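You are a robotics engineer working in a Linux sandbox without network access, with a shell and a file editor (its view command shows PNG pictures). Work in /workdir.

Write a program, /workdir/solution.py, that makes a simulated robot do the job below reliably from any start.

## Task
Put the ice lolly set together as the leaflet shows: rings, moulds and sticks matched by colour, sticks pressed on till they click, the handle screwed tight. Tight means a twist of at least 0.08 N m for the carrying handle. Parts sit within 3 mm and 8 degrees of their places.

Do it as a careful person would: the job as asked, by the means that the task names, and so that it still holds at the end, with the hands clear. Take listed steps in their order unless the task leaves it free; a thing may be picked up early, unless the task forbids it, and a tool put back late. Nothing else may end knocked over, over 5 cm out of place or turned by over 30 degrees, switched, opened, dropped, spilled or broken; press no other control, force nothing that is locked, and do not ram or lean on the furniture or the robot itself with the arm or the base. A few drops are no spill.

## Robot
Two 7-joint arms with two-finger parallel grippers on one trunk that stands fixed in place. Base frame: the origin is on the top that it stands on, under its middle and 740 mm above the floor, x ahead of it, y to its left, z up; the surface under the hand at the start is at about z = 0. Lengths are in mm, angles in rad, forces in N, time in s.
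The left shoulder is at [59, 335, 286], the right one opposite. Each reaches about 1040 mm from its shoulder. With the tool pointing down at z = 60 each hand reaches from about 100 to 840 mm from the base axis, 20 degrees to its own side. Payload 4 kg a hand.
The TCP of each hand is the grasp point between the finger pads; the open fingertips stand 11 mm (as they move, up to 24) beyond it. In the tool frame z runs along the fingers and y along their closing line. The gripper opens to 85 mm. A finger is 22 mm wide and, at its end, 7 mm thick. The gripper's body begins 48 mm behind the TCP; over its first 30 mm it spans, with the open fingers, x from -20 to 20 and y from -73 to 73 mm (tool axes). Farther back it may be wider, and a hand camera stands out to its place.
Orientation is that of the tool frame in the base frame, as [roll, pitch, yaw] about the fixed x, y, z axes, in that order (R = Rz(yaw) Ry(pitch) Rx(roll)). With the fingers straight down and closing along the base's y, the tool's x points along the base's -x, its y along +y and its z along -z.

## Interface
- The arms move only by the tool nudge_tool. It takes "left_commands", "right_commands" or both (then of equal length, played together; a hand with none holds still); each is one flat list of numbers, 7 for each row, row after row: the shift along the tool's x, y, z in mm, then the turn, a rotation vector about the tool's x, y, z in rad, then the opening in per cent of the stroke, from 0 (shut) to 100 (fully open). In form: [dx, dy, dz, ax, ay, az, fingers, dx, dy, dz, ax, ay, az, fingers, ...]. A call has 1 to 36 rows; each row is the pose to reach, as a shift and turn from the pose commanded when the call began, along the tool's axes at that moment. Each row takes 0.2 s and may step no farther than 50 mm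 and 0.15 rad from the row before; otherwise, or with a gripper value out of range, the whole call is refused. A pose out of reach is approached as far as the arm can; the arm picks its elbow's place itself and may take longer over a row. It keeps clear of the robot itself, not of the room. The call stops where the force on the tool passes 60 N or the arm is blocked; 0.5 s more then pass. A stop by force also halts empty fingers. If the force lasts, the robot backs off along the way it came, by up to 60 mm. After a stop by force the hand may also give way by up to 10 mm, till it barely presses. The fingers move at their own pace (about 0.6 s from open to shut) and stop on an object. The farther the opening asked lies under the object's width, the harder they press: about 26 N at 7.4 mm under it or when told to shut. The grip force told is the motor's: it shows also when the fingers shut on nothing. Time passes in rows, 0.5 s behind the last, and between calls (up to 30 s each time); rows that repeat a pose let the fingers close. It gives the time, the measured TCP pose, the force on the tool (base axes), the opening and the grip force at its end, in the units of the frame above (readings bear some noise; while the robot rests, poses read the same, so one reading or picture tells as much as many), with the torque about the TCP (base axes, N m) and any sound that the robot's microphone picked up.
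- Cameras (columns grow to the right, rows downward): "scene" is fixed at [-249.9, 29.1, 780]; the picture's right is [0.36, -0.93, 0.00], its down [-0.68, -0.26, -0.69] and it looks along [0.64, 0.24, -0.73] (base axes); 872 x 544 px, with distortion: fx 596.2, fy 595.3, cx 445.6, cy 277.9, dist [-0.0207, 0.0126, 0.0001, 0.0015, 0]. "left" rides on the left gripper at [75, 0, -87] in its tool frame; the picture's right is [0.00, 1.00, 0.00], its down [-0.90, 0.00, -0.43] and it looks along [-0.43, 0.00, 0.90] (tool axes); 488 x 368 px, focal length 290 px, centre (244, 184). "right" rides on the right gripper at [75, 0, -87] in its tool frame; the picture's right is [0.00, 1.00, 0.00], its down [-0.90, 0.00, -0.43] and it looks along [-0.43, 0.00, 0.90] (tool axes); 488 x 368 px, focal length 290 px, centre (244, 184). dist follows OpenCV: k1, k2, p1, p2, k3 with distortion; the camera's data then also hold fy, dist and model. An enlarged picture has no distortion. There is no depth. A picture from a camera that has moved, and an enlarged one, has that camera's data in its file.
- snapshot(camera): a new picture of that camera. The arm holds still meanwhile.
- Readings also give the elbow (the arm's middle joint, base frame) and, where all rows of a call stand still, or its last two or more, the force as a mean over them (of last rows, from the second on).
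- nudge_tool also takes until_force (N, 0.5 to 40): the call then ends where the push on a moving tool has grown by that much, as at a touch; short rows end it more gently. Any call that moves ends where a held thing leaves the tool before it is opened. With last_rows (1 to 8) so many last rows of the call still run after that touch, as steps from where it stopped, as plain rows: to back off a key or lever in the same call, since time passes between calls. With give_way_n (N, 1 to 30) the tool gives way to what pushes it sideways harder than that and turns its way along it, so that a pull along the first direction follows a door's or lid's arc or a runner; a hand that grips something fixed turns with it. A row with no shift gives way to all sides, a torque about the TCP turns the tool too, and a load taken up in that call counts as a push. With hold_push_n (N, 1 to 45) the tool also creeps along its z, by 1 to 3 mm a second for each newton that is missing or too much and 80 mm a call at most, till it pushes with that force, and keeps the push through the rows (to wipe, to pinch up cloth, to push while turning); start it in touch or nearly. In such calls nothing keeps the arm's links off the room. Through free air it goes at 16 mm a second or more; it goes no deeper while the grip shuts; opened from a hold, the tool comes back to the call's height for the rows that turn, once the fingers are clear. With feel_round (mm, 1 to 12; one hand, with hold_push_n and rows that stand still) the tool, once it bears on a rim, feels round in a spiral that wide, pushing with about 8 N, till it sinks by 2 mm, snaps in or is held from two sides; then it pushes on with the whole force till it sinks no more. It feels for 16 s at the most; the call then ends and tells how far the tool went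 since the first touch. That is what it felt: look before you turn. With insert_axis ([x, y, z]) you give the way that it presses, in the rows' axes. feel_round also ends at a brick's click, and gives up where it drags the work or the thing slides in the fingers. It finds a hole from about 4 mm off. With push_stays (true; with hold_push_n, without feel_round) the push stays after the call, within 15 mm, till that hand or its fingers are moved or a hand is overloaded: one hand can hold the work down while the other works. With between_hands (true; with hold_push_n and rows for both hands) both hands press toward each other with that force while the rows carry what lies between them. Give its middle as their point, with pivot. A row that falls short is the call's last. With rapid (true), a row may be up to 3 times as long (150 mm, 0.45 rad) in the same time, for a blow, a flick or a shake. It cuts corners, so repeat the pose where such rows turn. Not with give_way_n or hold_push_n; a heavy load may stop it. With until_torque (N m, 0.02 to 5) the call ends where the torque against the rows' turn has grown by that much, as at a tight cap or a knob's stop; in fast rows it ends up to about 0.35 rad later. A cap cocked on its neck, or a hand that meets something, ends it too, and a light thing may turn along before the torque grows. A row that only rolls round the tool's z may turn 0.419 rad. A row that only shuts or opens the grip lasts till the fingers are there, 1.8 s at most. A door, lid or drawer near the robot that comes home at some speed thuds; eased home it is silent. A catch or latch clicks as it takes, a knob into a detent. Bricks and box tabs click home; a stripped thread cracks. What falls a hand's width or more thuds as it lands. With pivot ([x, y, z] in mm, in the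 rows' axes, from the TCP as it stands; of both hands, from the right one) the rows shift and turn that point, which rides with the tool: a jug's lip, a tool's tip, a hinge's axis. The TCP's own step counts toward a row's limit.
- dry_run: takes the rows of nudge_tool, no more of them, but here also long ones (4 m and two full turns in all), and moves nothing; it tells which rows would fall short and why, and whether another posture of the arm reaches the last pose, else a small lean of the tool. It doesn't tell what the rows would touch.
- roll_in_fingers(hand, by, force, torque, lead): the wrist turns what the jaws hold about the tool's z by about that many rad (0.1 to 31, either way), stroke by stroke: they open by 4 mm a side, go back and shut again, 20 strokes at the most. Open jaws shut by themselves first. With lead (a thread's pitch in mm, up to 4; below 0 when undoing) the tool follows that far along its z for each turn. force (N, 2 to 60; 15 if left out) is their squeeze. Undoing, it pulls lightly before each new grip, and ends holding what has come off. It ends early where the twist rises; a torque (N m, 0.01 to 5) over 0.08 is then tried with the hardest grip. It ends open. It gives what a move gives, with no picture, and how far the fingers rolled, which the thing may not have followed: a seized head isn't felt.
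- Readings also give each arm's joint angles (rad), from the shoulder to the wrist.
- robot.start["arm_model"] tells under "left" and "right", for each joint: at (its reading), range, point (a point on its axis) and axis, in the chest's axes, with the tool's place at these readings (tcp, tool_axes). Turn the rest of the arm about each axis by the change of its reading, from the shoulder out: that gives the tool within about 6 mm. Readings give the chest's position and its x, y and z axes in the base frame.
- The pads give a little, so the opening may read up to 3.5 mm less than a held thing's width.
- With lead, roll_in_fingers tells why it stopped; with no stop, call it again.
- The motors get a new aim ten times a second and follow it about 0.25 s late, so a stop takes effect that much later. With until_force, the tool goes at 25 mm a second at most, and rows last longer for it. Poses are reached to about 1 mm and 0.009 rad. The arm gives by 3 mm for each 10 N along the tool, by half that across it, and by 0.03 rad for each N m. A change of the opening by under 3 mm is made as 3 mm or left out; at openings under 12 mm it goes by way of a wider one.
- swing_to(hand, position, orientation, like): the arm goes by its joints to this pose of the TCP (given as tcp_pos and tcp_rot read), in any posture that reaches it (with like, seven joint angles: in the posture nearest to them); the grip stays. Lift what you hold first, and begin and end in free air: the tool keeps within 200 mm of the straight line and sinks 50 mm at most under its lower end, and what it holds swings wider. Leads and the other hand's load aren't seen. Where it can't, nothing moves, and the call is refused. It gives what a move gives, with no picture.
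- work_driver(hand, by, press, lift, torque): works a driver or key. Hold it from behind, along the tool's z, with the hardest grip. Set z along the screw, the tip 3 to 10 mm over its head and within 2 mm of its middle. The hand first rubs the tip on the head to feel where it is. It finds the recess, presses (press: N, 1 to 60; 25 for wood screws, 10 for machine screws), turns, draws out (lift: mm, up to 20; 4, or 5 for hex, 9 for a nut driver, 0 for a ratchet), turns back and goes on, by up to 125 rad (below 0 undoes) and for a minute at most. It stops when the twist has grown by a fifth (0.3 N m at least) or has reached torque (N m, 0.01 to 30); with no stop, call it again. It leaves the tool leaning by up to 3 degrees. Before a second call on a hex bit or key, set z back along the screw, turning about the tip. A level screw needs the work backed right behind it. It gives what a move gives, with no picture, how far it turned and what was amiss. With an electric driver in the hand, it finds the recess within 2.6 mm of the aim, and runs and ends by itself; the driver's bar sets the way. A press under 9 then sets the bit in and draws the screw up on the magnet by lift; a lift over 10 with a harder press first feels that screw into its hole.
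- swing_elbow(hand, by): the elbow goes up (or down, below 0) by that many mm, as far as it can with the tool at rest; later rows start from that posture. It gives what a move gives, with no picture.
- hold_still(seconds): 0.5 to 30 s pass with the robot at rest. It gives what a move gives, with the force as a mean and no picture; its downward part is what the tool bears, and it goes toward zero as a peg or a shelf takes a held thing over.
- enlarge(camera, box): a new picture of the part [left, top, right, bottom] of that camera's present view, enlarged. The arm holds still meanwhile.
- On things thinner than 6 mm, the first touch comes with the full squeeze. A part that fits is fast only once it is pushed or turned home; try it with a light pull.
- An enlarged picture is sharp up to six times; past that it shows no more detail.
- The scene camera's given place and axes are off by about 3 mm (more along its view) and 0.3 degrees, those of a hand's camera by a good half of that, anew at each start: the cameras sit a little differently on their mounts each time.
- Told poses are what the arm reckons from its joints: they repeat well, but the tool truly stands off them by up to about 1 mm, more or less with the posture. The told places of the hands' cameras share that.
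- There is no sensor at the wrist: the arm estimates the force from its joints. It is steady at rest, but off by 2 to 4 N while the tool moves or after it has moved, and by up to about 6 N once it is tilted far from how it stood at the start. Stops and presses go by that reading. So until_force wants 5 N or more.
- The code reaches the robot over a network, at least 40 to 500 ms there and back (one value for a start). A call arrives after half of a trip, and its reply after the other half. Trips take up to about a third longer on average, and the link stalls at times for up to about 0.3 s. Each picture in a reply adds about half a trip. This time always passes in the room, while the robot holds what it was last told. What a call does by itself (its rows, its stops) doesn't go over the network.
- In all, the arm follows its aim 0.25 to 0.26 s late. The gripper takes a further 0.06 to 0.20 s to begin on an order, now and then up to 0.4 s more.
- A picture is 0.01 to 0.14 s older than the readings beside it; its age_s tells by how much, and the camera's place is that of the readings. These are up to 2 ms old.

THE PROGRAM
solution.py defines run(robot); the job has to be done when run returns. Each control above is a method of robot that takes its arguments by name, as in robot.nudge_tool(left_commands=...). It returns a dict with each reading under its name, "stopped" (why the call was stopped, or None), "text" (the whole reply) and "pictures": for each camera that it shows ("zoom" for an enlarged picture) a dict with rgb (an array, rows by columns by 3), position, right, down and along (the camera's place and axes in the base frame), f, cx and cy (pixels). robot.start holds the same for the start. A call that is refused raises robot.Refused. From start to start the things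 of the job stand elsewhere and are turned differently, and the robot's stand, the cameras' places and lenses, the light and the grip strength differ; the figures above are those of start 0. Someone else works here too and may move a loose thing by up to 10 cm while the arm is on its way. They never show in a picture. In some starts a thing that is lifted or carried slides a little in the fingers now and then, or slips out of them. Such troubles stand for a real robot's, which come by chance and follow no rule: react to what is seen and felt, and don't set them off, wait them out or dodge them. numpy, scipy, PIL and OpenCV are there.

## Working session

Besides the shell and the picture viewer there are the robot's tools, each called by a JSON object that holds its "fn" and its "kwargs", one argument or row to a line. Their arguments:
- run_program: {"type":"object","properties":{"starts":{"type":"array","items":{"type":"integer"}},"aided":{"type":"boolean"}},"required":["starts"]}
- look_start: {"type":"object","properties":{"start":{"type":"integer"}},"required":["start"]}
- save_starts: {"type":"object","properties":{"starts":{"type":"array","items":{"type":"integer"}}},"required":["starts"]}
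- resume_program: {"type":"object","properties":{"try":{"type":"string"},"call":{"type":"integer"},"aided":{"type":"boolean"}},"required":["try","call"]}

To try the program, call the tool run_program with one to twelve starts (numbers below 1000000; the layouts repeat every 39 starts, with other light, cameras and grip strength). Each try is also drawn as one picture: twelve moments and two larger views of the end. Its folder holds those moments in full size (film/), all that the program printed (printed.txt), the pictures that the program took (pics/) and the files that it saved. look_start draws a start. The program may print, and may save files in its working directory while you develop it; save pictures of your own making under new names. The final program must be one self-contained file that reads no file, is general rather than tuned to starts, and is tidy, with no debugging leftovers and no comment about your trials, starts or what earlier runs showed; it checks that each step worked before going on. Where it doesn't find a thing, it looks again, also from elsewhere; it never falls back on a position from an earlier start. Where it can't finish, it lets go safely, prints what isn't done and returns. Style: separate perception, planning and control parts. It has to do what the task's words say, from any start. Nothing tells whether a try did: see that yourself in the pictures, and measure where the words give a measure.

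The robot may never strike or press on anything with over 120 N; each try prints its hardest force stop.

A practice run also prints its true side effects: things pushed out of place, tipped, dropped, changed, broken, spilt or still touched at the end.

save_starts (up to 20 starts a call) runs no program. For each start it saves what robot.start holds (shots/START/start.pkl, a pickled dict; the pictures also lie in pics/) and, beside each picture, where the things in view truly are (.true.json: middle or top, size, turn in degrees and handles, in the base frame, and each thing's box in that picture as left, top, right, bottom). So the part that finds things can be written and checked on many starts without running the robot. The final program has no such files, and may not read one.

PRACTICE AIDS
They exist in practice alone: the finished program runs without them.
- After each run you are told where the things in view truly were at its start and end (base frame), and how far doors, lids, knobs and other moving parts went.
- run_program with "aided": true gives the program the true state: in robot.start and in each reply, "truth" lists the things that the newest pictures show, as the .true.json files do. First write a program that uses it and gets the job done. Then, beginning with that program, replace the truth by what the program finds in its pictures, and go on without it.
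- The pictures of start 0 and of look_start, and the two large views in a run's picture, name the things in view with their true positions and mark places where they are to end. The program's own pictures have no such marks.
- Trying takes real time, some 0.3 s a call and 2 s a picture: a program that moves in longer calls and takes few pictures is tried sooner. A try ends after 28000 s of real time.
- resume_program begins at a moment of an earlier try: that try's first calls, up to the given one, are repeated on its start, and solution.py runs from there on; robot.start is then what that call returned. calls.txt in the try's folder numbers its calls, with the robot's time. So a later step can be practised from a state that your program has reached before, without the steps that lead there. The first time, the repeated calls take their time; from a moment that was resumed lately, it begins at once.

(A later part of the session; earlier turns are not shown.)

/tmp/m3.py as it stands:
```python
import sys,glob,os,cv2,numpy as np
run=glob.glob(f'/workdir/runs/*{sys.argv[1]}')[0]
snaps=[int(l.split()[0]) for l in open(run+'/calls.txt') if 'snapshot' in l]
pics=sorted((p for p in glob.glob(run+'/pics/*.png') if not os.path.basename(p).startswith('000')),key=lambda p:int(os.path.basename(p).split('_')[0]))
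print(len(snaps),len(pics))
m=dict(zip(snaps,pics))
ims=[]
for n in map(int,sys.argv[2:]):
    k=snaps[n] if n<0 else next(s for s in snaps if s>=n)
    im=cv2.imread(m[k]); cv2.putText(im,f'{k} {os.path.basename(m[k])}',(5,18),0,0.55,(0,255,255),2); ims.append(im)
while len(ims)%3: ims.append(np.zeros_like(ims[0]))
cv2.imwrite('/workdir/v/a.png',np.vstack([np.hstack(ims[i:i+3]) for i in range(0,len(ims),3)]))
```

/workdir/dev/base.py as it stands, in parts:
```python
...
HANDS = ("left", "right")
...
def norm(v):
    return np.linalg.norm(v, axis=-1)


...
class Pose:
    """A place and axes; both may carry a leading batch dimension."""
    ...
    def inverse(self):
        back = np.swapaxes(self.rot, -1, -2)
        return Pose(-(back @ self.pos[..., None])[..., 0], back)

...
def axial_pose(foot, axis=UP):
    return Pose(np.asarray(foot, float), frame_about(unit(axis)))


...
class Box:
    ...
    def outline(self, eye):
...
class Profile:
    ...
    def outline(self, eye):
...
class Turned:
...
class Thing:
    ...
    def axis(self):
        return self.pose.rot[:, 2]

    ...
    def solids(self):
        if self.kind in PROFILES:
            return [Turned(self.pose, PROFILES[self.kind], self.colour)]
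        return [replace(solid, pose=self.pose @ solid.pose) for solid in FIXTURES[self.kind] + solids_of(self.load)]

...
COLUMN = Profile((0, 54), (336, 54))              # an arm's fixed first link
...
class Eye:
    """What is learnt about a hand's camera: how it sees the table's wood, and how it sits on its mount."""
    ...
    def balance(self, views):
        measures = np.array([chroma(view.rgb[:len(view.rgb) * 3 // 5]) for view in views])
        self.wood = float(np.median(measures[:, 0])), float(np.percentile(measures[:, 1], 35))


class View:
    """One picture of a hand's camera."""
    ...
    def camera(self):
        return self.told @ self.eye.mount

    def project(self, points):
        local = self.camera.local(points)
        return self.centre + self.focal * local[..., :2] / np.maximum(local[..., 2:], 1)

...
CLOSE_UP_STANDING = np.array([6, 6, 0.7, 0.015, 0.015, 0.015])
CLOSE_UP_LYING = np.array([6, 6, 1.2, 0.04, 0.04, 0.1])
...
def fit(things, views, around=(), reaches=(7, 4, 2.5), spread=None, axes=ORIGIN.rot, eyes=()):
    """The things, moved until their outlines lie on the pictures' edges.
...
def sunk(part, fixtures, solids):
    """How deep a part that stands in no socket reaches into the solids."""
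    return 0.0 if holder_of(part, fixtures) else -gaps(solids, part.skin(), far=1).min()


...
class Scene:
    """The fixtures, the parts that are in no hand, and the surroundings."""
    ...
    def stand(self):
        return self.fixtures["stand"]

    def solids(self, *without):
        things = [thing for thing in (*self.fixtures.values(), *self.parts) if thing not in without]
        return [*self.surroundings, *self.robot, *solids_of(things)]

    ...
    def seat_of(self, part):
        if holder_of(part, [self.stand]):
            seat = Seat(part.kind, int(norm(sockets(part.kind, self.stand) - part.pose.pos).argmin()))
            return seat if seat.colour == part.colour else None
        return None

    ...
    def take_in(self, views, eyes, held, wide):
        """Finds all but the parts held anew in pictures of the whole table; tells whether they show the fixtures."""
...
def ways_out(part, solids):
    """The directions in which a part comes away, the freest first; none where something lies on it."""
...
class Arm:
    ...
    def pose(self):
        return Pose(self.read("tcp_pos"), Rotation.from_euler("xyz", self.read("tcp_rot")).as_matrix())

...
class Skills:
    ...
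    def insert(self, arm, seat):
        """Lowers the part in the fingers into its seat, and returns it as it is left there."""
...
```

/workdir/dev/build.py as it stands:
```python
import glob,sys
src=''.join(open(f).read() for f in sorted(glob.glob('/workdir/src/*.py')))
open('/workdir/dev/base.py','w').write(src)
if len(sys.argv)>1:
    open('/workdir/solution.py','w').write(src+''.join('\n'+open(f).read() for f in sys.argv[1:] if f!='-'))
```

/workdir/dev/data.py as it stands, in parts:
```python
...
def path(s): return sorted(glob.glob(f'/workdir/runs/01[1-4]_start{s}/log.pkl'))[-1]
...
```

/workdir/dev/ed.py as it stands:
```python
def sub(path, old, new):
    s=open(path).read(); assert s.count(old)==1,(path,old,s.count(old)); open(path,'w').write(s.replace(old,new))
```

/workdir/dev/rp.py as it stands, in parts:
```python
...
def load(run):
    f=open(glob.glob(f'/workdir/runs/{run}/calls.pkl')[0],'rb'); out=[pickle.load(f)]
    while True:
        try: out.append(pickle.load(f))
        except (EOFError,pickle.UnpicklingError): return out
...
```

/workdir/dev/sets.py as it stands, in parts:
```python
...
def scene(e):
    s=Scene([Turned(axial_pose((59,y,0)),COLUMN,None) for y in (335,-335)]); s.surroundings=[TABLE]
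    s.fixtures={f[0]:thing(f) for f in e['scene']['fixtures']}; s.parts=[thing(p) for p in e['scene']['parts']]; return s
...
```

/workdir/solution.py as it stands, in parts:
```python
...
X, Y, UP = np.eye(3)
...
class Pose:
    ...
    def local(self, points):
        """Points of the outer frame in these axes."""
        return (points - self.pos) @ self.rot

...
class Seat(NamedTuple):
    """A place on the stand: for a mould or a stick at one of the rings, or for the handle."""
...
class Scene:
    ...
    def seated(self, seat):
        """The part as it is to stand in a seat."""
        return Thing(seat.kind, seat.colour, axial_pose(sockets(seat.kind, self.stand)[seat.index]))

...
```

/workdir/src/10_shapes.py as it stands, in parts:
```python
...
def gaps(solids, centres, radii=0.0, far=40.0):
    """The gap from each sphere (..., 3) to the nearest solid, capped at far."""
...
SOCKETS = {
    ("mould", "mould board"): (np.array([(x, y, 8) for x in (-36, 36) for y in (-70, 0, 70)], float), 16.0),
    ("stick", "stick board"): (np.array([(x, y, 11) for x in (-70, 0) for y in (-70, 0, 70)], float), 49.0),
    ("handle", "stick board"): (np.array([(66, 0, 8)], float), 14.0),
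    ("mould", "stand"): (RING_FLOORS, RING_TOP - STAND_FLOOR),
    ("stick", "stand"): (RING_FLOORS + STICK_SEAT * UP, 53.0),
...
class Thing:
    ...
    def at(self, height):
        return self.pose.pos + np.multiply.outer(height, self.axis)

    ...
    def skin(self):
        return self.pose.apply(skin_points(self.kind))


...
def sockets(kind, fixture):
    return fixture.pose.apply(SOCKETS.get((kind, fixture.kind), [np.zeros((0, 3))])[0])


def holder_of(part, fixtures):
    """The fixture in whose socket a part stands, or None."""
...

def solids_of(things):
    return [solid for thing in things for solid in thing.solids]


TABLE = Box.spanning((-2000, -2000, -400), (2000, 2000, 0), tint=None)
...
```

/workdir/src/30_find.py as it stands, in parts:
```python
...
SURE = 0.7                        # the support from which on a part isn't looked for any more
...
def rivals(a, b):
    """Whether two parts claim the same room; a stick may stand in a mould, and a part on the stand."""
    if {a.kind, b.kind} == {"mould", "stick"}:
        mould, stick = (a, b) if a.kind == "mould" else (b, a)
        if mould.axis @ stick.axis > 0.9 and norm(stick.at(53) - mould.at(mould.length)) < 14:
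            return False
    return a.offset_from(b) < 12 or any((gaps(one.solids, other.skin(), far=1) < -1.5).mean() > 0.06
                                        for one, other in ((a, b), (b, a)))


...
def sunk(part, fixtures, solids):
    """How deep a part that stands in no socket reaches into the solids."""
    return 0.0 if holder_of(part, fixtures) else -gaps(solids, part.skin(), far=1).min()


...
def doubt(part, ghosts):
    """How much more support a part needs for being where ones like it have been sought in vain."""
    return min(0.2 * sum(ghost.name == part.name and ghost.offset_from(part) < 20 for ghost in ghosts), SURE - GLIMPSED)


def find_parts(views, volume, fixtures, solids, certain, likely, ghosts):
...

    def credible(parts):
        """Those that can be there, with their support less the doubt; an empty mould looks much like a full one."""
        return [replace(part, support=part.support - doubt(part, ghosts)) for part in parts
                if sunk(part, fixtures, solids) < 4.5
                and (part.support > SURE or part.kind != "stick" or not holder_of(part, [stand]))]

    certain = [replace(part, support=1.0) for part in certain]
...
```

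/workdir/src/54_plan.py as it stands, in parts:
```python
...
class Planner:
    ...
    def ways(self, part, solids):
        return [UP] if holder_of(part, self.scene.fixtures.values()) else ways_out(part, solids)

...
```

```bash
cd /workdir; export OMP_NUM_THREADS=1 OPENBLAS_NUM_THREADS=1
cat > dev/cl.py <<'E'
"""views of a clean run, from its pics folder"""
import sys,glob,os,json; sys.path.insert(0,'/workdir/dev')
import numpy as np,cv2
from base import *
np.set_printoptions(suppress=True,linewidth=200,precision=2)
CAM=Pose(np.array([75,0,-87.]),Rotation.from_matrix(np.array([[0,1,0],[-0.90,0,-0.43],[-0.43,0,0.90]]).T).as_matrix())
class Run:
    def __init__(s,name):
        s.dir=glob.glob(f'/workdir/runs/*{name}')[0]
        snaps=[int(l.split()[0]) for l in open(s.dir+'/calls.txt') if 'snapshot' in l]
        pics=sorted((p for p in glob.glob(s.dir+'/pics/*.png') if not os.path.basename(p).startswith('000')),key=lambda p:int(os.path.basename(p).split('_')[0]))
        s.pics=dict(zip(snaps,pics)); s.eyes={h:Eye() for h in HANDS}
    def view(s,n,width):
        p=s.pics[n]; d=json.load(open(p[:-4]+'.json')); d['rgb']=cv2.imread(p)[...,::-1]
        h='left' if 'left' in p else 'right'
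        cam=Pose(np.array(d['position']),Rotation.from_matrix(np.column_stack([d[k] for k in('right','down','along')])).as_matrix())
        t=cam@CAM.inverse(); v=View(d,s.eyes[h],t,width); v.tool=t; v.hand=h; return v
    def survey(s,a,b,wl,wr=85):
        V=[s.view(n,wl if 'left' in s.pics[n] else wr) for n in s.pics if a<=n<=b]
        for e in s.eyes.values():
            if e.wood is None: e.balance([v for v in V if v.eye is e])
        return V
def new_scene(): return Scene([Turned(axial_pose((59,y,0)),COLUMN,None) for y in (335,-335)])
def show(p): return f'{p.name} foot{p.pose.pos.round()} ax{p.axis.round(2)} tilt{np.degrees(np.arccos(p.axis[2])):.0f} s{p.support:.2f}'
def draw(view,things,colours=((255,255,0),(0,255,255),(255,0,255))):
    im=np.ascontiguousarray(view.rgb[...,::-1].astype(np.uint8))
    for t,c in zip(things,colours):
        for s in t.solids:
            for u in view.project(s.outline(view.camera.pos)[0]): cv2.circle(im,tuple(np.round(u).astype(int).tolist()),0,c,1)
    return im
E
cat > /tmp/a1.py <<'E'
import sys; sys.path.insert(0,'/workdir/dev')
from cl import *
import pickle
R=Run('033_start6748'); sc=new_scene(); eyes=list(R.eyes.values())
sc.take_in(R.survey(6,35,85),eyes,[],False)
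for p in sc.parts: print(show(p))
ims=[]
for a,b,n in ((76,121,125),(128,175,179),(182,222,227),(231,273,278),(282,324,None)):
    V=R.survey(a,b,0 if a==76 else 56)
    sc.take_in(V,eyes,[],True)
    G=[p for p in sc.parts if p.name=='green mould']
    print(a,len(sc.parts),[show(p) for p in G],[str(sc.seat_of(p)) for p in G],'stand',sc.stand.pose.pos)
    pickle.dump((sc,R.eyes),open(f'/tmp/sc{a}.pkl','wb'))
    if n:
        g=min(G,key=lambda p:norm(p.middle-sc.stand.pose.pos)); v=R.view(n,56)
        spread = CLOSE_UP_STANDING if g.axis[2] > 0.99 else CLOSE_UP_LYING
        f,=fit([g],[v],sc.solids(g),reaches=(9,6,4,2),spread=spread); print('  close',show(f))
        ims.append(draw(v,[g,f])); sc.ghosts.append(g)
cv2.imwrite('/workdir/v/a.png',cv2.resize(np.vstack([np.hstack(ims[:2]),np.hstack(ims[2:4])]),None,fx=1.4,fy=1.4))
E
time python3 /tmp/a1.py
```

```text
red mould foot[430. 517.   8.] ax[-0.01  0.01  1.  ] tilt1 s0.93
green stick foot[275.  98.  10.] ax[ 0.1  -0.09  0.99] tilt7 s0.95
red mould foot[483. 471.   8.] ax[-0.  0.  1.] tilt0 s0.94
red stick foot[334. 149.  40.] ax[ 0.27  0.89 -0.36] tilt111 s0.93
handle foot[ 46. 110.  10.] ax[ 0.95 -0.28  0.12] tilt83 s0.94
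green stick foot[212. 308.  40.] ax[ 0.35  0.86 -0.35] tilt111 s0.93
green mould foot[477. 573.   8.] ax[ 0.   -0.02  1.  ] tilt1 s0.92
blue stick foot[202. 172.  11.] ax[ 0. -0.  1.] tilt0 s0.91
blue stick foot[251. 221.  11.] ax[ 0. -0.  1.] tilt0 s0.90
blue mould foot[537. 425.   8.] ax[-0.01  0.01  1.  ] tilt1 s0.90
green mould foot[583. 480.   8.] ax[0.01 0.01 1.  ] tilt1 s0.89
red stick foot[152. 221.  11.] ax[-0.  0.  1.] tilt0 s0.89
blue mould foot[529. 527.   8.] ax[ 0.02 -0.02  1.  ] tilt1 s0.82
76 13 ['green mould foot[584. 480.   8.] ax[-0.01  0.    1.  ] tilt1 s0.88', 'green mould foot[344. 296.  86.] ax[ 0.36  0.   -0.93] tilt159 s0.50'] ['None', 'None'] stand [352.77 354.04   0.08]
  close green mould foot[344. 296.  87.] ax[ 0.35 -0.   -0.94] tilt159 s0.44
128 13 ['green mould foot[583. 479.   8.] ax[0.01 0.02 1.  ] tilt1 s0.93', 'green mould foot[362. 290. 153.] ax[-0.38  0.07 -0.92] tilt157 s0.40'] ['None', 'None'] stand [352.9  354.11  -0.02]
  close green mould foot[366. 292. 153.] ax[-0.37  0.07 -0.93] tilt158 s0.08
182 13 ['green mould foot[584. 480.   8.] ax[-0.01  0.    1.  ] tilt1 s0.88', 'green mould foot[371. 297.  33.] ax[-0.53 -0.02  0.85] tilt32 s0.91'] ['None', 'None'] stand [352.83 354.02  -0.01]
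  close green mould foot[370. 295.  33.] ax[-0.54 -0.02  0.84] tilt33 s0.79
231 13 ['green mould foot[372. 297.  31.] ax[-0.53 -0.02  0.85] tilt32 s0.95', 'green mould foot[582. 478.   8.] ax[0.   0.03 1.  ] tilt2 s0.89'] ['None', 'None'] stand [352.78 354.09   0.01]
  close green mould foot[372. 296.  32.] ax[-0.54 -0.02  0.84] tilt32 s0.86
282 13 ['green mould foot[583. 479.   8.] ax[0.   0.02 1.  ] tilt1 s0.91', 'green mould foot[366. 296.  42.] ax[-0.53 -0.02  0.85] tilt32 s0.60'] ['None', 'None'] stand [352.82 354.04  -0.03]
real	4m28.864s
user	4m23.963s
sys	0m19.835s
```

View /workdir/v/a.png

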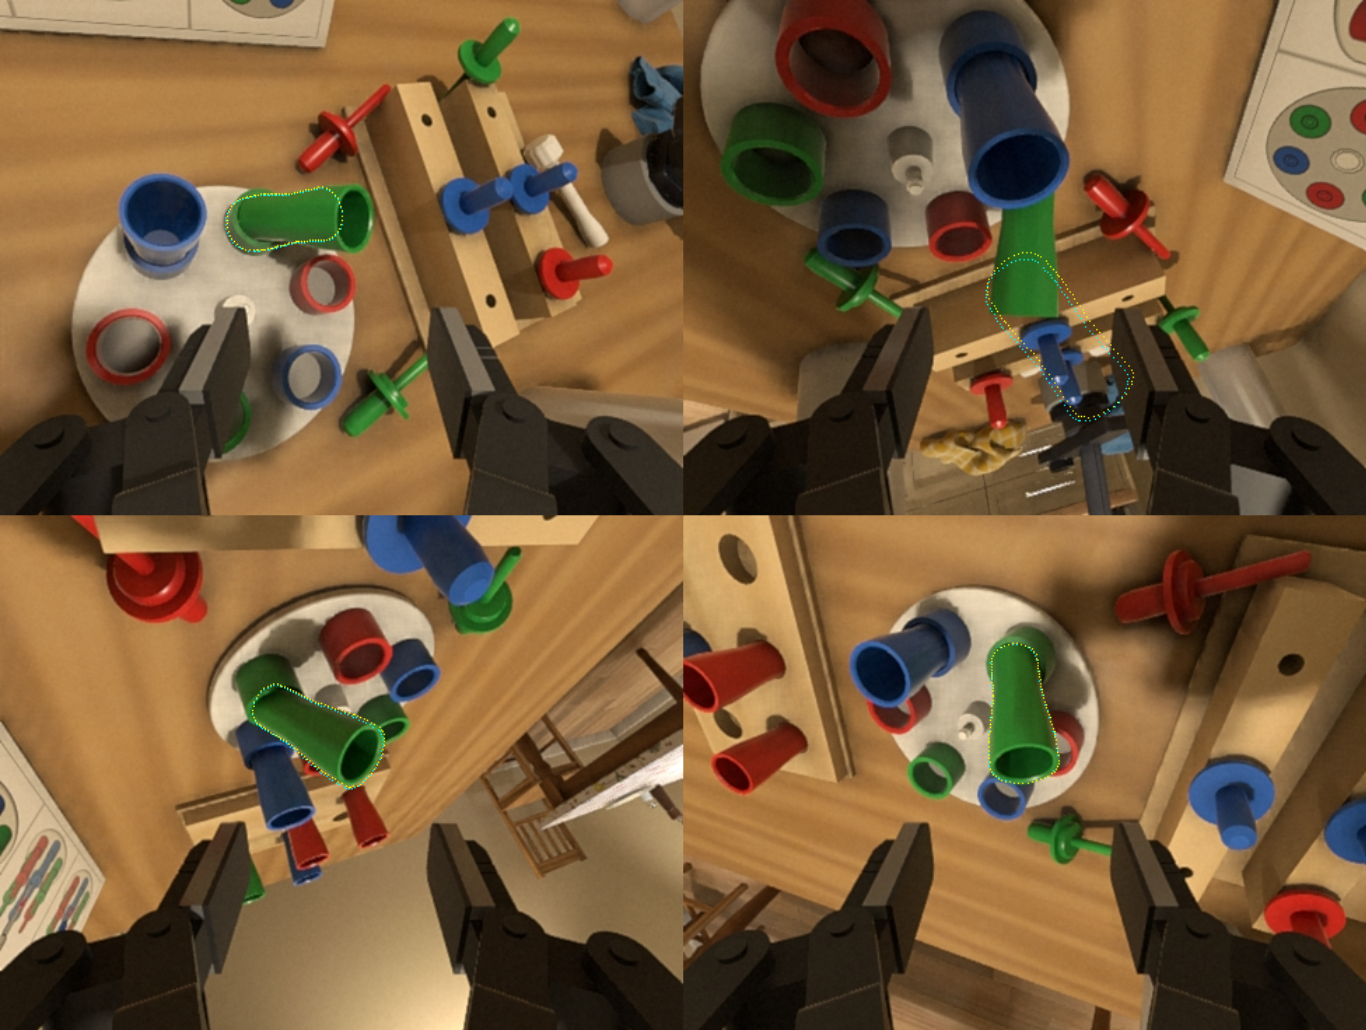

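```bash
cd /workdir; export OMP_NUM_THREADS=1 OPENBLAS_NUM_THREADS=1
cat > /tmp/a2.py <<'E'
import sys; sys.path.insert(0,'/workdir/dev')
from cl import *
import pickle
sc,eyes=pickle.load(open('/tmp/sc231.pkl','rb'))
g=[p for p in sc.parts if p.name=='green mould'][0]; F=list(sc.fixtures.values())
print(show(g),'sunk',sunk(g,F,[TABLE,*solids_of(F)]),'ways',len(ways_out(g,sc.solids(g))))
print(sockets('mould',sc.stand))
E
python3 /tmp/a2.py; awk '{printf "%s:%s:%s ", $1,$2,substr($4,1,4)} NR%12==0{print ""}' runs/033_start6748/calls.txt | sed -n 33,46p; python3 /tmp/m3.py 033_start6748 339 342 346 349 356 362 403 408 412
```

```text
green mould foot[372. 297.  31.] ax[-0.53 -0.02  0.85] tilt32 s0.95 sunk 11.375 ways 0
[[395.32 396.41  10.01]
 [337.4  412.09  10.01]
 [294.86 369.78  10.01]
 [310.24 311.78  10.01]
 [368.15 296.1   10.01]
 [410.69 338.41  10.01]]
385:1075.8:snap 386:1079.7:swin 387:1079.9:snap 388:1084.8:swin 389:1085.0:snap 390:1088.2:swin 391:1088.4:snap 392:1090.8:swin 393:1091.0:snap 394:1094.5:swin 395:1094.6:snap 396:1096.9:swin 
397:1099.0:swin 398:1099.2:snap 399:1130.6:nudg 400:1133.0:swin 401:1135.3:swin 402:1135.5:snap 403:1135.8:dry_ 404:1139.0:nudg 405:1139.2:snap 406:1139.5:dry_ 407:1142.0:nudg 408:1143.8:nudg 
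409:1146.6:nudg 410:1147.9:nudg 411:1148.1:snap 412:1151.2:swin 413:1153.7:swin 414:1153.9:snap 415:1158.5:nudg 416:1164.8:nudg 417:1165.8:nudg 418:1168.1:nudg 419:1168.3:snap 420:1178.2:swin 
421:1179.5:nudg 422:1183.4:swin 423:1183.5:snap 424:1183.8:dry_ 425:1187.1:nudg 426:1187.3:snap 427:1187.6:dry_ 428:1190.1:nudg 429:1191.9:nudg 430:1194.9:nudg 431:1196.2:nudg 432:1196.4:snap 
433:1199.9:swin 434:1200.0:snap 435:1204.1:nudg 436:1204.3:snap 437:1206.1:nudg 438:1207.0:nudg 439:1214.3:nudg 440:1215.5:nudg 441:1217.8:nudg 442:1218.0:snap 443:1220.3:nudg 444:1222.5:swin 
445:1222.7:snap 446:1223.0:dry_ 447:1226.2:nudg 448:1226.4:snap 449:1226.7:dry_ 450:1229.2:nudg 451:1231.0:nudg 452:1233.8:nudg 453:1235.1:nudg 454:1235.3:snap 455:1238.6:swin 456:1238.7:snap 
457:1242.8:nudg 458:1243.0:snap 459:1244.8:nudg 460:1245.6:nudg 461:1253.0:nudg 462:1254.3:nudg 463:1256.6:nudg 464:1256.8:snap 465:1258.9:nudg 466:1261.8:swin 467:1262.0:snap 468:1262.2:dry_ 
469:1265.5:nudg 470:1265.7:snap 471:1266.0:dry_ 472:1268.5:nudg 473:1269.8:nudg 474:1272.8:nudg 475:1274.1:nudg 476:1274.3:snap 477:1279.1:swin 478:1279.3:snap 479:1283.3:nudg 480:1283.5:snap 
481:1285.2:nudg 482:1286.1:nudg 483:1293.6:nudg 484:1294.9:nudg 485:1297.2:nudg 486:1297.3:snap 487:1299.0:nudg 488:1301.5:swin 489:1303.8:swin 490:1304.0:snap 491:1304.3:dry_ 492:1307.5:nudg 
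493:1307.7:snap 494:1308.0:dry_ 495:1310.5:nudg 496:1312.2:nudg 497:1315.3:nudg 498:1316.6:nudg 499:1316.8:snap 500:1320.5:swin 501:1323.6:swin 502:1323.8:snap 503:1328.0:nudg 504:1328.2:snap 
505:1330.1:nudg 506:1330.9:nudg 507:1334.9:nudg 508:1353.7:nudg 509:1355.4:nudg 510:1357.7:nudg 511:1357.9:snap 512:1359.3:nudg 513:1361.3:swin 514:1364.3:swin 515:1367.4:swin 516:1370.4:swin 
517:1373.4:swin 518:1375.6:swin 519:1375.8:snap 520:1376.1:dry_ 521:1379.5:nudg 522:1379.7:snap 523:1380.0:dry_ 524:1382.4:nudg 525:1383.7:nudg 526:1386.8:nudg 527:1388.0:nudg 528:1388.2:snap 
529:1393.2:swin 530:1395.7:swin 531:1398.3:swin 532:1400.9:swin 533:1403.6:swin 534:1405.7:swin 535:1408.3:swin 536:1410.3:swin 537:1410.5:snap 538:1414.5:nudg 539:1414.7:snap 540:1416.6:nudg 
541:1417.5:nudg 542:1424.9:nudg 543:1426.1:nudg 544:1428.4:nudg 545:1428.6:snap 546:1430.2:nudg 547:1432.5:swin 548:1434.8:swin 549:1437.2:swin 550:1439.5:swin 551:1439.6:snap 552:1439.9:dry_ 
244 244
```

View /workdir/v/a.png

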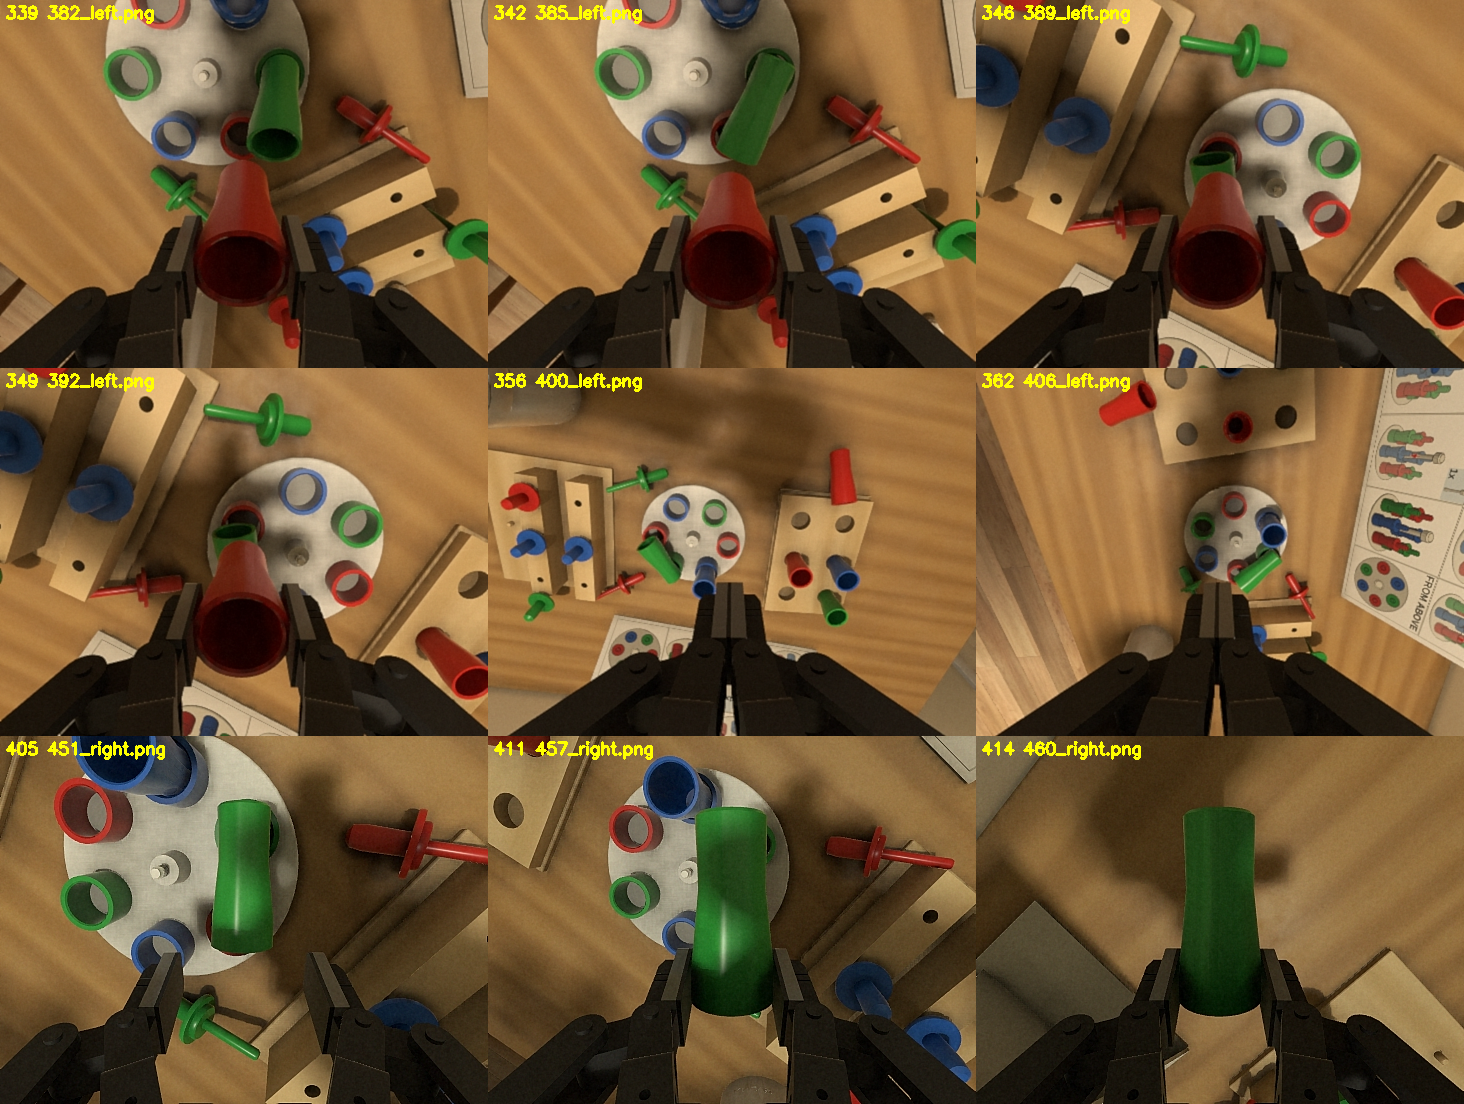

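```bash
cd /workdir; export OMP_NUM_THREADS=1 OPENBLAS_NUM_THREADS=1
rm -rf /tmp/src_033; cp -r src /tmp/src_033; cp solution.py /tmp/solution_033.py
grep -n "SOCKETS" src/*.py
cat > /tmp/e1.py <<'E'
import sys; sys.path.insert(0,'/workdir/dev')
from ed import sub
S='/workdir/src/'
sub(S+'10_shapes.py','''def solids_of(things):''','''def is_cocked(part, fixtures):
    """Whether a part is caught with its foot in the mouth of a socket, instead of standing in it."""
    for fixture in fixtures:
        if part.axis[2] > 0.6 and (part.kind, fixture.kind) in SOCKETS:
            depth = SOCKETS[part.kind, fixture.kind][1]
            x, y, z = part.pose.local(sockets(part.kind, fixture) + depth * UP).T
            if ((np.hypot(x, y) < 14) & (-6 < z) & (z < depth + 3)).any():
                return not holder_of(part, fixtures)
    return False


def solids_of(things):''')
sub(S+'30_find.py','''mould.axis @ stick.axis > 0.9 and norm(stick.at(53) - mould.at(mould.length)) < 14:''','''mould.axis @ stick.axis > 0.85 and norm(stick.at(53) - mould.at(mould.length)) < 17:''')
sub(S+'30_find.py','''    """How deep a part that stands in no socket reaches into the solids."""
    return 0.0 if holder_of(part, fixtures) else -gaps(solids, part.skin(), far=1).min()''',
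'''    """How deep a part that is in no socket reaches into the solids."""
    return 0.0 if holder_of(part, fixtures) or is_cocked(part, fixtures) else -gaps(solids, part.skin(), far=1).min()''')
sub(S+'30_find.py','''    def credible(parts):
        """Those that can be there, with their support less the doubt; an empty mould looks much like a full one."""
        return [replace(part, support=part.support - doubt(part, ghosts)) for part in parts
                if sunk(part, fixtures, solids) < 4.5
                and (part.support > SURE or part.kind != "stick" or not holder_of(part, [stand]))]
''','''    def deceptive(part):
        """An empty mould looks much like one with a stick, and a ring like the foot of a cocked mould."""
        return is_cocked(part, fixtures) or (part.kind == "stick" and holder_of(part, [stand]))

    def credible(parts):
        """Those that can be there, with their support less the doubt."""
        return [replace(part, support=part.support - doubt(part, ghosts)) for part in parts
                if sunk(part, fixtures, solids) < 4.5 and (part.support > SURE or not deceptive(part))]
''')
sub(S+'54_plan.py','''        return [UP] if holder_of(part, self.scene.fixtures.values()) else ways_out(part, solids)''',
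'''        fixtures = self.scene.fixtures.values()
        if holder_of(part, fixtures):
            return [UP]
        return [part.axis] if is_cocked(part, fixtures) else ways_out(part, solids)''')
E
python3 /tmp/e1.py && python3 dev/build.py
cat > /tmp/a3.py <<'E'
import sys; sys.path.insert(0,'/workdir/dev')
from cl import *
import pickle,copy
cv2.setNumThreads(1)
R=Run('033_start6748'); sc0=new_scene(); eyes=list(R.eyes.values())
sc0.take_in(R.survey(6,35,85),eyes,[],False)
sc0.parts=[p for p in sc0.parts if not(p.name=='green mould' and p.pose.pos[1]>550) and not(p.name=='blue mould' and p.pose.pos[1]<450)]+[sc0.seated(Seat('mould',5))]
for a,b in [((76,121),(128,175),(182,222),(231,273),(282,324))[int(k)] for k in sys.argv[1:]]:
    sc=copy.copy(sc0); sc.fixtures=dict(sc0.fixtures); sc.parts=list(sc0.parts)
    sc.take_in(R.survey(a,b,0 if a==76 else 56),eyes,[],True)
    G=[p for p in sc.parts if p.name=='green mould']
    print(a,len(sc.parts),[show(p) for p in G],[is_cocked(p,sc.fixtures.values()) for p in G],flush=True)
E
(python3 /tmp/a3.py 0 2 4 > /tmp/o1 &  python3 /tmp/a3.py 1 3 > /tmp/o2; wait); cat /tmp/o1 /tmp/o2; cat dev/debug.py
```

```text
src/10_shapes.py:195:SOCKETS = {
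src/10_shapes.py:268:    return fixture.pose.apply(SOCKETS.get((kind, fixture.kind), [np.zeros((0, 3))])[0])
76 13 ['green mould foot[372. 297.  31.] ax[-0.53 -0.02  0.85] tilt32 s0.93', 'green mould foot[584. 480.   8.] ax[-0.02  0.01  1.  ] tilt1 s0.87'] [True, False]
182 13 ['green mould foot[371. 297.  31.] ax[-0.52 -0.02  0.85] tilt31 s0.94', 'green mould foot[584. 480.   8.] ax[-0.01 -0.    1.  ] tilt1 s0.88'] [True, False]
282 13 ['green mould foot[372. 296.  32.] ax[-0.53 -0.02  0.85] tilt32 s0.94', 'green mould foot[583. 479.   8.] ax[0.   0.02 1.  ] tilt1 s0.91'] [True, False]
128 13 ['green mould foot[583. 479.   8.] ax[0.01 0.02 1.  ] tilt1 s0.94', 'green mould foot[372. 296.  32.] ax[-0.53 -0.02  0.85] tilt32 s0.92'] [False, True]
231 13 ['green mould foot[372. 297.  31.] ax[-0.53 -0.02  0.85] tilt32 s0.95', 'green mould foot[582. 479.   8.] ax[0.01 0.02 1.  ] tilt1 s0.89'] [True, False]

# ---- development hooks
import pickle, time, traceback, resource
cv2.setNumThreads(1)
np.set_printoptions(suppress=True, linewidth=250)
_N={'stand':'lolly stand','leaflet':'lolly leaflet','stick board':'stick board','mould board':'mould board','mould':'lolly mould','stick':'lolly stick','handle':'carrying handle'}
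class Recorder:
    def __init__(s, robot):
        s.r=robot; s.start=robot.start; s.Refused=robot.Refused; s.f=open('calls.pkl','wb'); s.truth=[]; s.t=0; s.n=0
        pickle.dump({k:v for k,v in robot.start.items() if k!='pictures'},s.f)
    def __getattr__(s, name):
        def call(**kw):
            s.n+=1
            if s.t>_LIMIT or _TROUBLES[0]>_MOST: raise SystemError('dev abort')
            try: r=getattr(s.r,name)(**kw)
            except s.Refused as e:
                pickle.dump((name,kw,str(e)),s.f); print(f'   #{s.n} REFUSED',name,str(e)[:300]); raise
            c=dict(r); c['pictures']={k:{**v,'rgb':cv2.imencode('.png',v['rgb'])[1]} for k,v in (r.get('pictures') or {}).items()}
            pickle.dump((name,kw,c),s.f); s.f.flush()
            if r.get('pictures') and r.get('truth') is not None: s.truth=r['truth']
            s.t=r.get('t',s.t)
            if name=='dry_run':
                if 'fall short' in r['text']: print('   dry',r['text'][:300])
            elif name!='snapshot':
                h=kw.get('hand') or ('left' if 'left_commands' in kw else 'right')
                extra=[l[:160] for l in r['text'].split('\n') if not l.startswith(('left','right','chest','t:','truth'))]
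                o={k:v for k,v in kw.items() if k not in('hand','position','orientation','like','left_commands','right_commands')}
                print(f"   #{s.n} {s.t:.0f}s {name[:5]} {h[0]}",r[h+'_tcp_pos'],'F',r[h+'_contact_force'],'Mz',r[h+'_moment'][2],'w',r[h+'_grip_width'],*([o] if o else []),*extra)
            return r
        return call
def _err(thing):
    c=[np.array(t['centre']) for t in _R.truth if t['name']==_N[thing.kind]]
    m=thing.middle if thing.kind in PROFILES else thing.pose.pos+22*UP
    return min((m-x for x in c),key=norm).round(1) if c else None
def _hook(owner,name,after):
    f=owner[name] if isinstance(owner,dict) else getattr(owner,name)
    def g(*a,**k):
        t=time.process_time(); r=f(*a,**k); after(r,time.process_time()-t,*a); return r
    if isinstance(owner,dict): owner[name]=g
    else: setattr(owner,name,g)
def _tr(t): return t and f"{t.take.part.name} {t.take.part.middle.round()} tilt{np.degrees(np.arccos(t.take.part.axis[2])):.0f} {t.take.hand} slant{np.degrees(t.take.hold.slant):.0f} w{t.take.hold.width} open{t.take.opening:.0f} -> {tuple(t.seat) if t.seat else t.put.part.middle.round()} cost {t.take.cost:.1f}+{t.put.cost:.1f}"
_hook(Planner,'next_transfer',lambda r,dt,*a: print(f'PLAN {_R.t:.0f}s ({dt:.0f}s)',_tr(r),flush=True))
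_hook(Planner,'next_shove',lambda r,dt,*a: print(f'SHOVE {_R.t:.0f}s ({dt:.0f}s)',r and (r.part.name,r.hand,r.tool.pos.round(),r.by.round(),round(r.cost,1))))
_hook(Planner,'onward',lambda r,dt,*a: print(f' onward ({dt:.0f}s)',_tr(r)))
_hook(Scene,'take_in',lambda r,dt,s,*a: print(f'SURVEY {_R.t:.0f}s ({dt:.0f}s)',r,len(s.parts),'seated',len(s.occupants()) if r else 0,[f'{p.name} {p.support:.2f}' for p in s.parts if p.support<0.75],f'{resource.getrusage(0).ru_maxrss//1024}MB'))
_hook(Scene,'check_part',lambda r,dt,s,p,*a: print('  part',p.name,f'({dt:.1f}s)',*(('sup',round(r.support,2),'moved',(r.middle-p.middle).round(1),'err',_err(r)) if r else ('NOT SEEN',_err(p)))))
_hook(Scene,'check_stand',lambda r,dt,s,*a: print('  stand',r,s.stand.pose.pos.round(1),round(np.degrees(np.arctan2(s.stand.pose.rot[1,0],s.stand.pose.rot[0,0])),1),'sup',round(s.stand.support,2),'err',_err(s.stand)))
_hook(globals(),'fit',lambda r,dt,*a: r and len(a)>1 and _SUP.append(r[0].support))
_SUP=[]
_hook(Scene,'shows',lambda r,dt,s,seat,*v: print('  shows',tuple(seat),r,round(_SUP[-1],2)))
_hook(globals(),'check_held',lambda r,dt,h,v,tool,ar: print('  held',f'({dt:.1f}s)',*(('sup',round(r.support,2),'foot',r.pose.pos.round(1),'moved',(r.pose.pos-h.pose.pos).round(1),'axis',r.axis.round(3),'err',_err(r.carried(tool))) if r else ('NOT SEEN',))))
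_LIMIT,_MOST,_TROUBLES=3200,12,[0]
def _count(self,*a): _TROUBLES[0]+=not isinstance(self,Change); Exception.__init__(self,*a)
Trouble.__init__=_count
_run=run
def run(robot):
    global _R
    _R=Recorder(robot); import builtins; log=open('log.txt','w')
    globals()['print']=lambda *a,**k: builtins.print(*a,file=log,flush=True)
    try: _run(_R)
    except Exception: print(traceback.format_exc()); builtins.print('EXCEPTION')
    print(f'END {_R.t:.0f}s cpu {time.process_time():.0f}s')
```

```bash
cd /workdir; python3 dev/build.py dev/debug.py
```

```text
(no output)
```

{"fn": "resume_program", "kwargs": {
  "try": "033_start6748",
  "call": 74,
  "aided": true
}}

```text
start 6748: the program ran to its end; ended at 1391 s after 583 calls; force stops 0; side effects: none; picture: runs/034_start6748/film.png
truly, at the start (base frame, mm): lolly stand middle [352.0, 355.0, 22.0], turned -135.0 degrees; lolly mould middle [482.0, 472.0, 47.0], turned -131.0 degrees; lolly mould middle [476.0, 572.0, 47.0], turned -131.0 degrees; lolly mould middle [536.0, 426.0, 47.0], turned -131.0 degrees; lolly mould middle [429.0, 517.0, 47.0], turned -131.0 degrees; lolly mould middle [582.0, 481.0, 47.0], turned -131.0 degrees; lolly mould middle [529.0, 526.0, 47.0], turned -131.0 degrees; lolly stick middle [152.0, 223.0, 59.0], turned -135.0 degrees; lolly stick middle [279.0, 95.0, 57.0], turned -138.0 degrees; lolly stick middle [251.0, 223.0, 59.0], turned -135.0 degrees; lolly stick middle [346.0, 192.0, 23.0], turned 103.0 degrees; lolly stick middle [228.0, 350.0, 23.0], turned -26.0 degrees; lolly stick middle [202.0, 173.0, 59.0], turned -135.0 degrees; carrying handle middle [108.0, 93.0, 18.0], turned 168.0 degrees; mould board middle [506.0, 499.0, 12.0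], turned -131.0 degrees; stick board middle [202.0, 173.0, 30.0], turned -135.0 degrees
truly, at the end (base frame, mm): lolly stand middle [353.0, 355.0, 22.0], turned -135.0 degrees; lolly mould middle [311.0, 313.0, 49.0], turned -131.0 degrees; lolly mould middle [338.0, 412.0, 49.0], turned -74.0 degrees; lolly mould middle [412.0, 339.0, 49.0], turned -163.0 degrees; lolly mould middle [396.0, 397.0, 49.0], turned -124.0 degrees; lolly mould middle [369.0, 297.0, 49.0], turned 156.0 degrees; lolly mould middle [295.0, 371.0, 49.0], turned -120.0 degrees; lolly stick middle [311.0, 313.0, 82.0], turned 149.0 degrees; lolly stick middle [369.0, 297.0, 82.0], turned -125.0 degrees; lolly stick middle [412.0, 339.0, 82.0], turned -90.0 degrees; lolly stick middle [396.0, 397.0, 82.0], turned 89.0 degrees; lolly stick middle [338.0, 412.0, 82.0], turned -117.0 degrees; lolly stick middle [295.0, 371.0, 82.0], turned -90.0 degrees; carrying handle middle [353.0, 355.0, 96.0], turned -89.0 degrees
```

```bash
cd /workdir; grep -v "swing" runs/034_start6748/log.txt | sed -n 1,60p | cut -c1-210; echo ...; grep "PLAN\|Trouble\|SURVEY\|END" runs/034_start6748/log.txt | cut -c1-170
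```

```text
   #1 182s nudge l [366.9, 296.6, 389.5] F [0.2, -0.3, 0.8] Mz -0.06 w 0.0
   #2 183s nudge r [203.5, -165.3, 390.0] F [-0.7, 0.3, -1.2] Mz -0.02 w 85.2
SURVEY 254s (42s) True 13 seated 1 [] 330MB
PLAN 254s (1s) green mould [351. 295.  65.] tilt33 right slant-30 w36 open56 -> [360. -40.  39.] cost 0.1+0.5
   #35 285s nudge r [229.7, 60.2, 380.0] F [0.0, -1.6, -0.7] Mz -0.18 w 56.4
  part green mould (0.1s) sup 0.86 moved [-0.1 -0.4  0. ] err [ 0.1 -1.   0.5]
   #39 293s nudge r [330.7, 285.4, 146.3] F [-2.2, 0.2, -1.4] Mz -0.14 w 56.0 {'until_force': 12.0}
  part green mould (0.1s) sup 0.93 moved [ 0.1  0.1 -0.1] err [ 0.2 -0.8  0.4]
   #42 296s nudge r [333.0, 292.5, 101.8] F [-1.3, 1.8, 1.1] Mz 0.03 w 56.0 {'until_force': 12.0}
   #43 297s nudge r [333.0, 292.5, 102.3] F [-1.2, 1.4, 1.2] Mz 0.01 w 36.4
   #44 300s nudge r [303.4, 292.0, 148.6] F [0.1, 1.7, -2.2] Mz -0.23 w 36.4 {'until_force': 20}
   #45 301s nudge r [273.5, 291.7, 195.2] F [-0.1, 0.5, -0.7] Mz 0.11 w 36.4
  held (0.7s) sup 0.88 foot [35.7 -0.4 72.9] moved [ 0.4 -0.1  0.1] axis [-0.501  0.015 -0.866] err [ 1.  -1.2  0.1]
 onward (0s) green mould [351. 295.  65.] tilt33 right slant30 w36 open56 -> [360. -40.  39.] cost 0.0+0.4
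  held (0.7s) sup 0.9 foot [33.6 -0.5 72.7] moved [-2.  -0.2 -0.2] axis [-0.49   0.023 -0.872] err [ 0.9 -0.3  1.1]
   #49 314s nudge r [358.5, -33.9, 104.2] F [-0.1, -0.4, 0.6] Mz 0.27 w 36.4 {'until_force': 12.0}
   #50 321s nudge r [358.9, -33.4, 80.7] F [0.1, -0.1, 0.3] Mz 0.2 w 36.4 {'until_force': 5} stopped in row 29 (right hand): the force on the tool changed by as much as was asked; the commanded pose now lies on
   #51 322s nudge r [358.9, -33.4, 80.7] F [0.0, -0.2, -0.1] Mz 0.21 w 56.4
   #52 324s nudge r [356.5, 20.8, 177.3] F [-1.6, -0.7, 0.1] Mz -0.08 w 56.4
  part green mould (0.1s) sup 0.9 moved [ 0.8 -1.5  0.1] err [ 0.8 -1.5  0.1]
PLAN 324s (2s) green mould [583. 480.  47.] tilt1 left slant0 w36 open56 -> ('mould', 4) cost 0.1+0.3
   #56 333s nudge l [205.6, 492.9, 437.4] F [1.3, 0.3, -0.4] Mz -0.02 w 56.0
  part green mould (0.0s) sup 0.8 moved [-1.3  0.1  0. ] err [ 0.1 -1.2  0.1]
   #60 340s nudge l [581.2, 481.2, 127.4] F [2.1, -1.0, -0.1] Mz 0.1 w 56.0 {'until_force': 12.0}
  part green mould (0.1s) sup 0.88 moved [-0.1 -0.   0. ] err [ 0.  -1.2  0.1]
   #63 343s nudge l [582.2, 479.9, 82.0] F [0.8, -1.1, 0.1] Mz -0.01 w 56.0 {'until_force': 12.0}
   #64 345s nudge l [582.3, 480.4, 82.0] F [0.9, -0.8, 0.3] Mz 0.0 w 36.0
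   #65 348s nudge l [582.2, 479.6, 137.5] F [-0.3, 0.4, -0.9] Mz -0.13 w 36.0 {'until_force': 20}
   #66 349s nudge l [581.9, 480.1, 192.3] F [1.0, 0.7, -1.2] Mz -0.03 w 36.0
  held (0.6s) sup 0.9 foot [ 0.5 -0.  73.8] moved [ 0.8  0.4 -0.1] axis [-0.021  0.001 -1.   ] err [-1.  -0.5  0.5]
 onward (0s) green mould [583. 480.  47.] tilt1 left slant1 w36 open56 -> ('mould', 4) cost 0.0+0.2
  held (0.7s) sup 0.77 foot [ 1.2  0.2 74.1] moved [0.7 0.2 0.3] axis [-0.026 -0.001 -1.   ] err [-0.7 -0.2  0.1]
  stand True [352.  355.    0.1] 45.0 sup 0.94 err [ 0.  -0.   0.1]
   #70 358s nudge l [367.7, 297.1, 127.7] F [1.4, -1.2, -0.8] Mz 0.05 w 36.0 {'until_force': 12.0}
  held (0.7s) sup 0.79 foot [ 0.8  0.6 74.1] moved [-0.4  0.4 -0.1] axis [-0.026 -0.002 -1.   ] err [-1.3 -0.4 -0.4]
  stand True [352.  355.    0.1] 45.0 sup 0.95 err [ 0.  -0.   0.1]
   #72 360s nudge l [369.3, 297.0, 129.1] F [0.3, -0.4, -0.9] Mz 0.03 w 36.0
   #73 361s nudge l [370.2, 298.1, 128.8] F [1.3, -2.1, -2.0] Mz -0.01 w 36.0
   #74 365s nudge l [369.2, 298.0, 108.8] F [-0.3, 1.3, 2.9] Mz -0.06 w 36.0 {'until_force': 9} stopped in row 16 (left hand): the force on the tool changed by as much as was asked; the commanded pose now lies 
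   #75 370s nudge l [367.9, 297.7, 84.3] F [1.6, 0.9, 2.2] Mz 0.1 w 36.0 {'hold_push_n': 9, 'feel_round': 7, 'insert_axis': [0.02621910165092299, 0.00040125263629096664, 0.9996561397325286]} the left tool went 
   #76 371s nudge l [367.9, 297.7, 84.2] F [1.7, 0.9, 1.3] Mz 0.09 w 56.0
   #77 373s nudge l [370.2, 297.4, 194.1] F [0.7, 0.2, -0.4] Mz 0.01 w 56.0
  stand True [351.6 355.1  -0.1] 45.2 sup 0.92 err [-0.4  0.1 -0.1]
  shows ('mould', 4) True 0.82
  part green mould (0.3s) sup 0.0 moved [-0.3  0.3 -0.1] err [-0.7 -0.7  0.3]
PLAN 373s (1s) red mould [483. 471.  47.] tilt1 left slant0 w36 open56 -> ('mould', 3) cost 0.1+1.5
   #79 376s nudge l [370.1, 297.4, 193.7] F [0.7, 0.3, -0.2] Mz 0.0 w 56.0
  part red mould (0.0s) sup 0.9 moved [-0.7  0.1  0. ] err [ 0.3 -0.9  0.1]
   #83 382s nudge l [481.2, 470.9, 127.7] F [-0.5, 1.6, -0.5] Mz 0.0 w 56.0 {'until_force': 12.0}
  part red mould (0.1s) sup 0.94 moved [-0.2  0.1 -0. ] err [ 0.  -0.8  0.1]
   #86 385s nudge l [481.6, 470.7, 81.5] F [1.4, -0.8, -0.2] Mz 0.0 w 56.0 {'until_force': 12.0}
   #87 386s nudge l [481.7, 470.7, 81.9] F [0.6, -1.1, 2.1] Mz 0.07 w 36.0
   #88 389s nudge l [481.6, 470.4, 136.6] F [-0.2, -0.7, -1.4] Mz 0.06 w 36.0 {'until_force': 20}
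   #89 390s nudge l [482.0, 470.9, 192.6] F [0.5, 0.5, -0.5] Mz -0.07 w 36.0
  held (0.7s) sup 0.84 foot [ 0.   0.7 73.4] moved [-0.4  0.8 -0.4] axis [ 0.002 -0.006 -1.   ] err [-0.3 -0.2  0.2]
 onward (0s) red mould [483. 471.  47.] tilt1 left slant0 w36 open56 -> ('mould', 3) cost 0.0+1.5
  held (0.7s) sup 0.86 foot [ 0.4  0.5 73.4] moved [ 0.4 -0.2 -0.1] axis [ 0.    -0.004 -1.   ] err [-0.  -0.4  0.5]
  stand True [352.2 355.   -0.5] 45.0 sup 0.92 err [ 0.2 -0.  -0.5]
   #93 398s nudge l [309.4, 312.1, 126.6] F [-0.8, 0.7, 0.7] Mz 0.06 w 36.0 {'until_force': 12.0}
  held (1.0s) sup 0.86 foot [ 0.6  0.6 72.9] moved [ 0.2  0.1 -0.5] axis [-0.003 -0.005 -1.   ] err [-0.2 -0.7  0.7]
...
SURVEY 254s (42s) True 13 seated 1 [] 330MB
PLAN 254s (1s) green mould [351. 295.  65.] tilt33 right slant-30 w36 open56 -> [360. -40.  39.] cost 0.1+0.5
PLAN 324s (2s) green mould [583. 480.  47.] tilt1 left slant0 w36 open56 -> ('mould', 4) cost 0.1+0.3
PLAN 373s (1s) red mould [483. 471.  47.] tilt1 left slant0 w36 open56 -> ('mould', 3) cost 0.1+1.5
PLAN 413s (1s) red mould [430. 517.  47.] tilt1 left slant0 w36 open56 -> ('mould', 0) cost 0.1+0.1
PLAN 452s (1s) green mould [361. -41.  39.] tilt0 left slant0 w36 open56 -> ('mould', 1) cost 0.1+0.6
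PLAN 497s (1s) blue mould [529. 526.  47.] tilt2 left slant0 w36 open56 -> ('mould', 2) cost 0.1+1.9
PLAN 538s (0s) green stick [280.  94.  57.] tilt7 left slant0 w15 open35 -> ('stick', 4) cost 0.1+0.1
PLAN 578s (0s) blue stick [251. 221.  59.] tilt0 left slant0 w15 open35 -> ('stick', 5) cost 2.3+0.1
PLAN 617s (1s) red stick [152. 221.  59.] tilt1 right slant-15 w15 open35 -> ('stick', 3) cost 0.2+0.2
PLAN 666s (2s) blue stick [202. 172.  59.] tilt0 left slant-15 w15 open35 -> ('stick', 2) cost 0.6+0.2
PLAN 719s (7s) red stick [347. 191.  23.] tilt111 left slant-120 w15 open35 -> [240. 560.  18.] cost 1.0+1.7
PLAN 770s (1s) red stick [243. 558.  18.] tilt72 left slant-30 w15 open35 -> ('stick', 0) cost 0.7+0.4
PLAN 817s (18s) green stick [229. 349.  23.] tilt111 right slant135 w8 open28 -> [240. 560.  23.] cost 0.5+0.6
PLAN 878s (1s) green stick [240. 561.  23.] tilt111 left slant-75 w15 open35 -> ('stick', 1) cost 4.8+1.7
PLAN 956s (1s) handle [109.  91.  18.] tilt83 right slant-45 w31 open51 -> ('handle', 0) cost 0.7+0.8
Trouble: the handle isn't where it was
SURVEY 1096s (46s) True 13 seated 12 ['green mould 0.00', 'red mould 0.00', 'blue mould 0.00', 'red mould 0.00', 'blue mould 0.00', 'green mould 0.00', 'green stick 0.00'
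PLAN 1096s (9s) handle [69. 13. 15.] tilt88 right slant-60 w31 open51 -> ('handle', 0) cost 1.4+1.3
PLAN 1383s (0s) None
END 1390s cpu 197s
```

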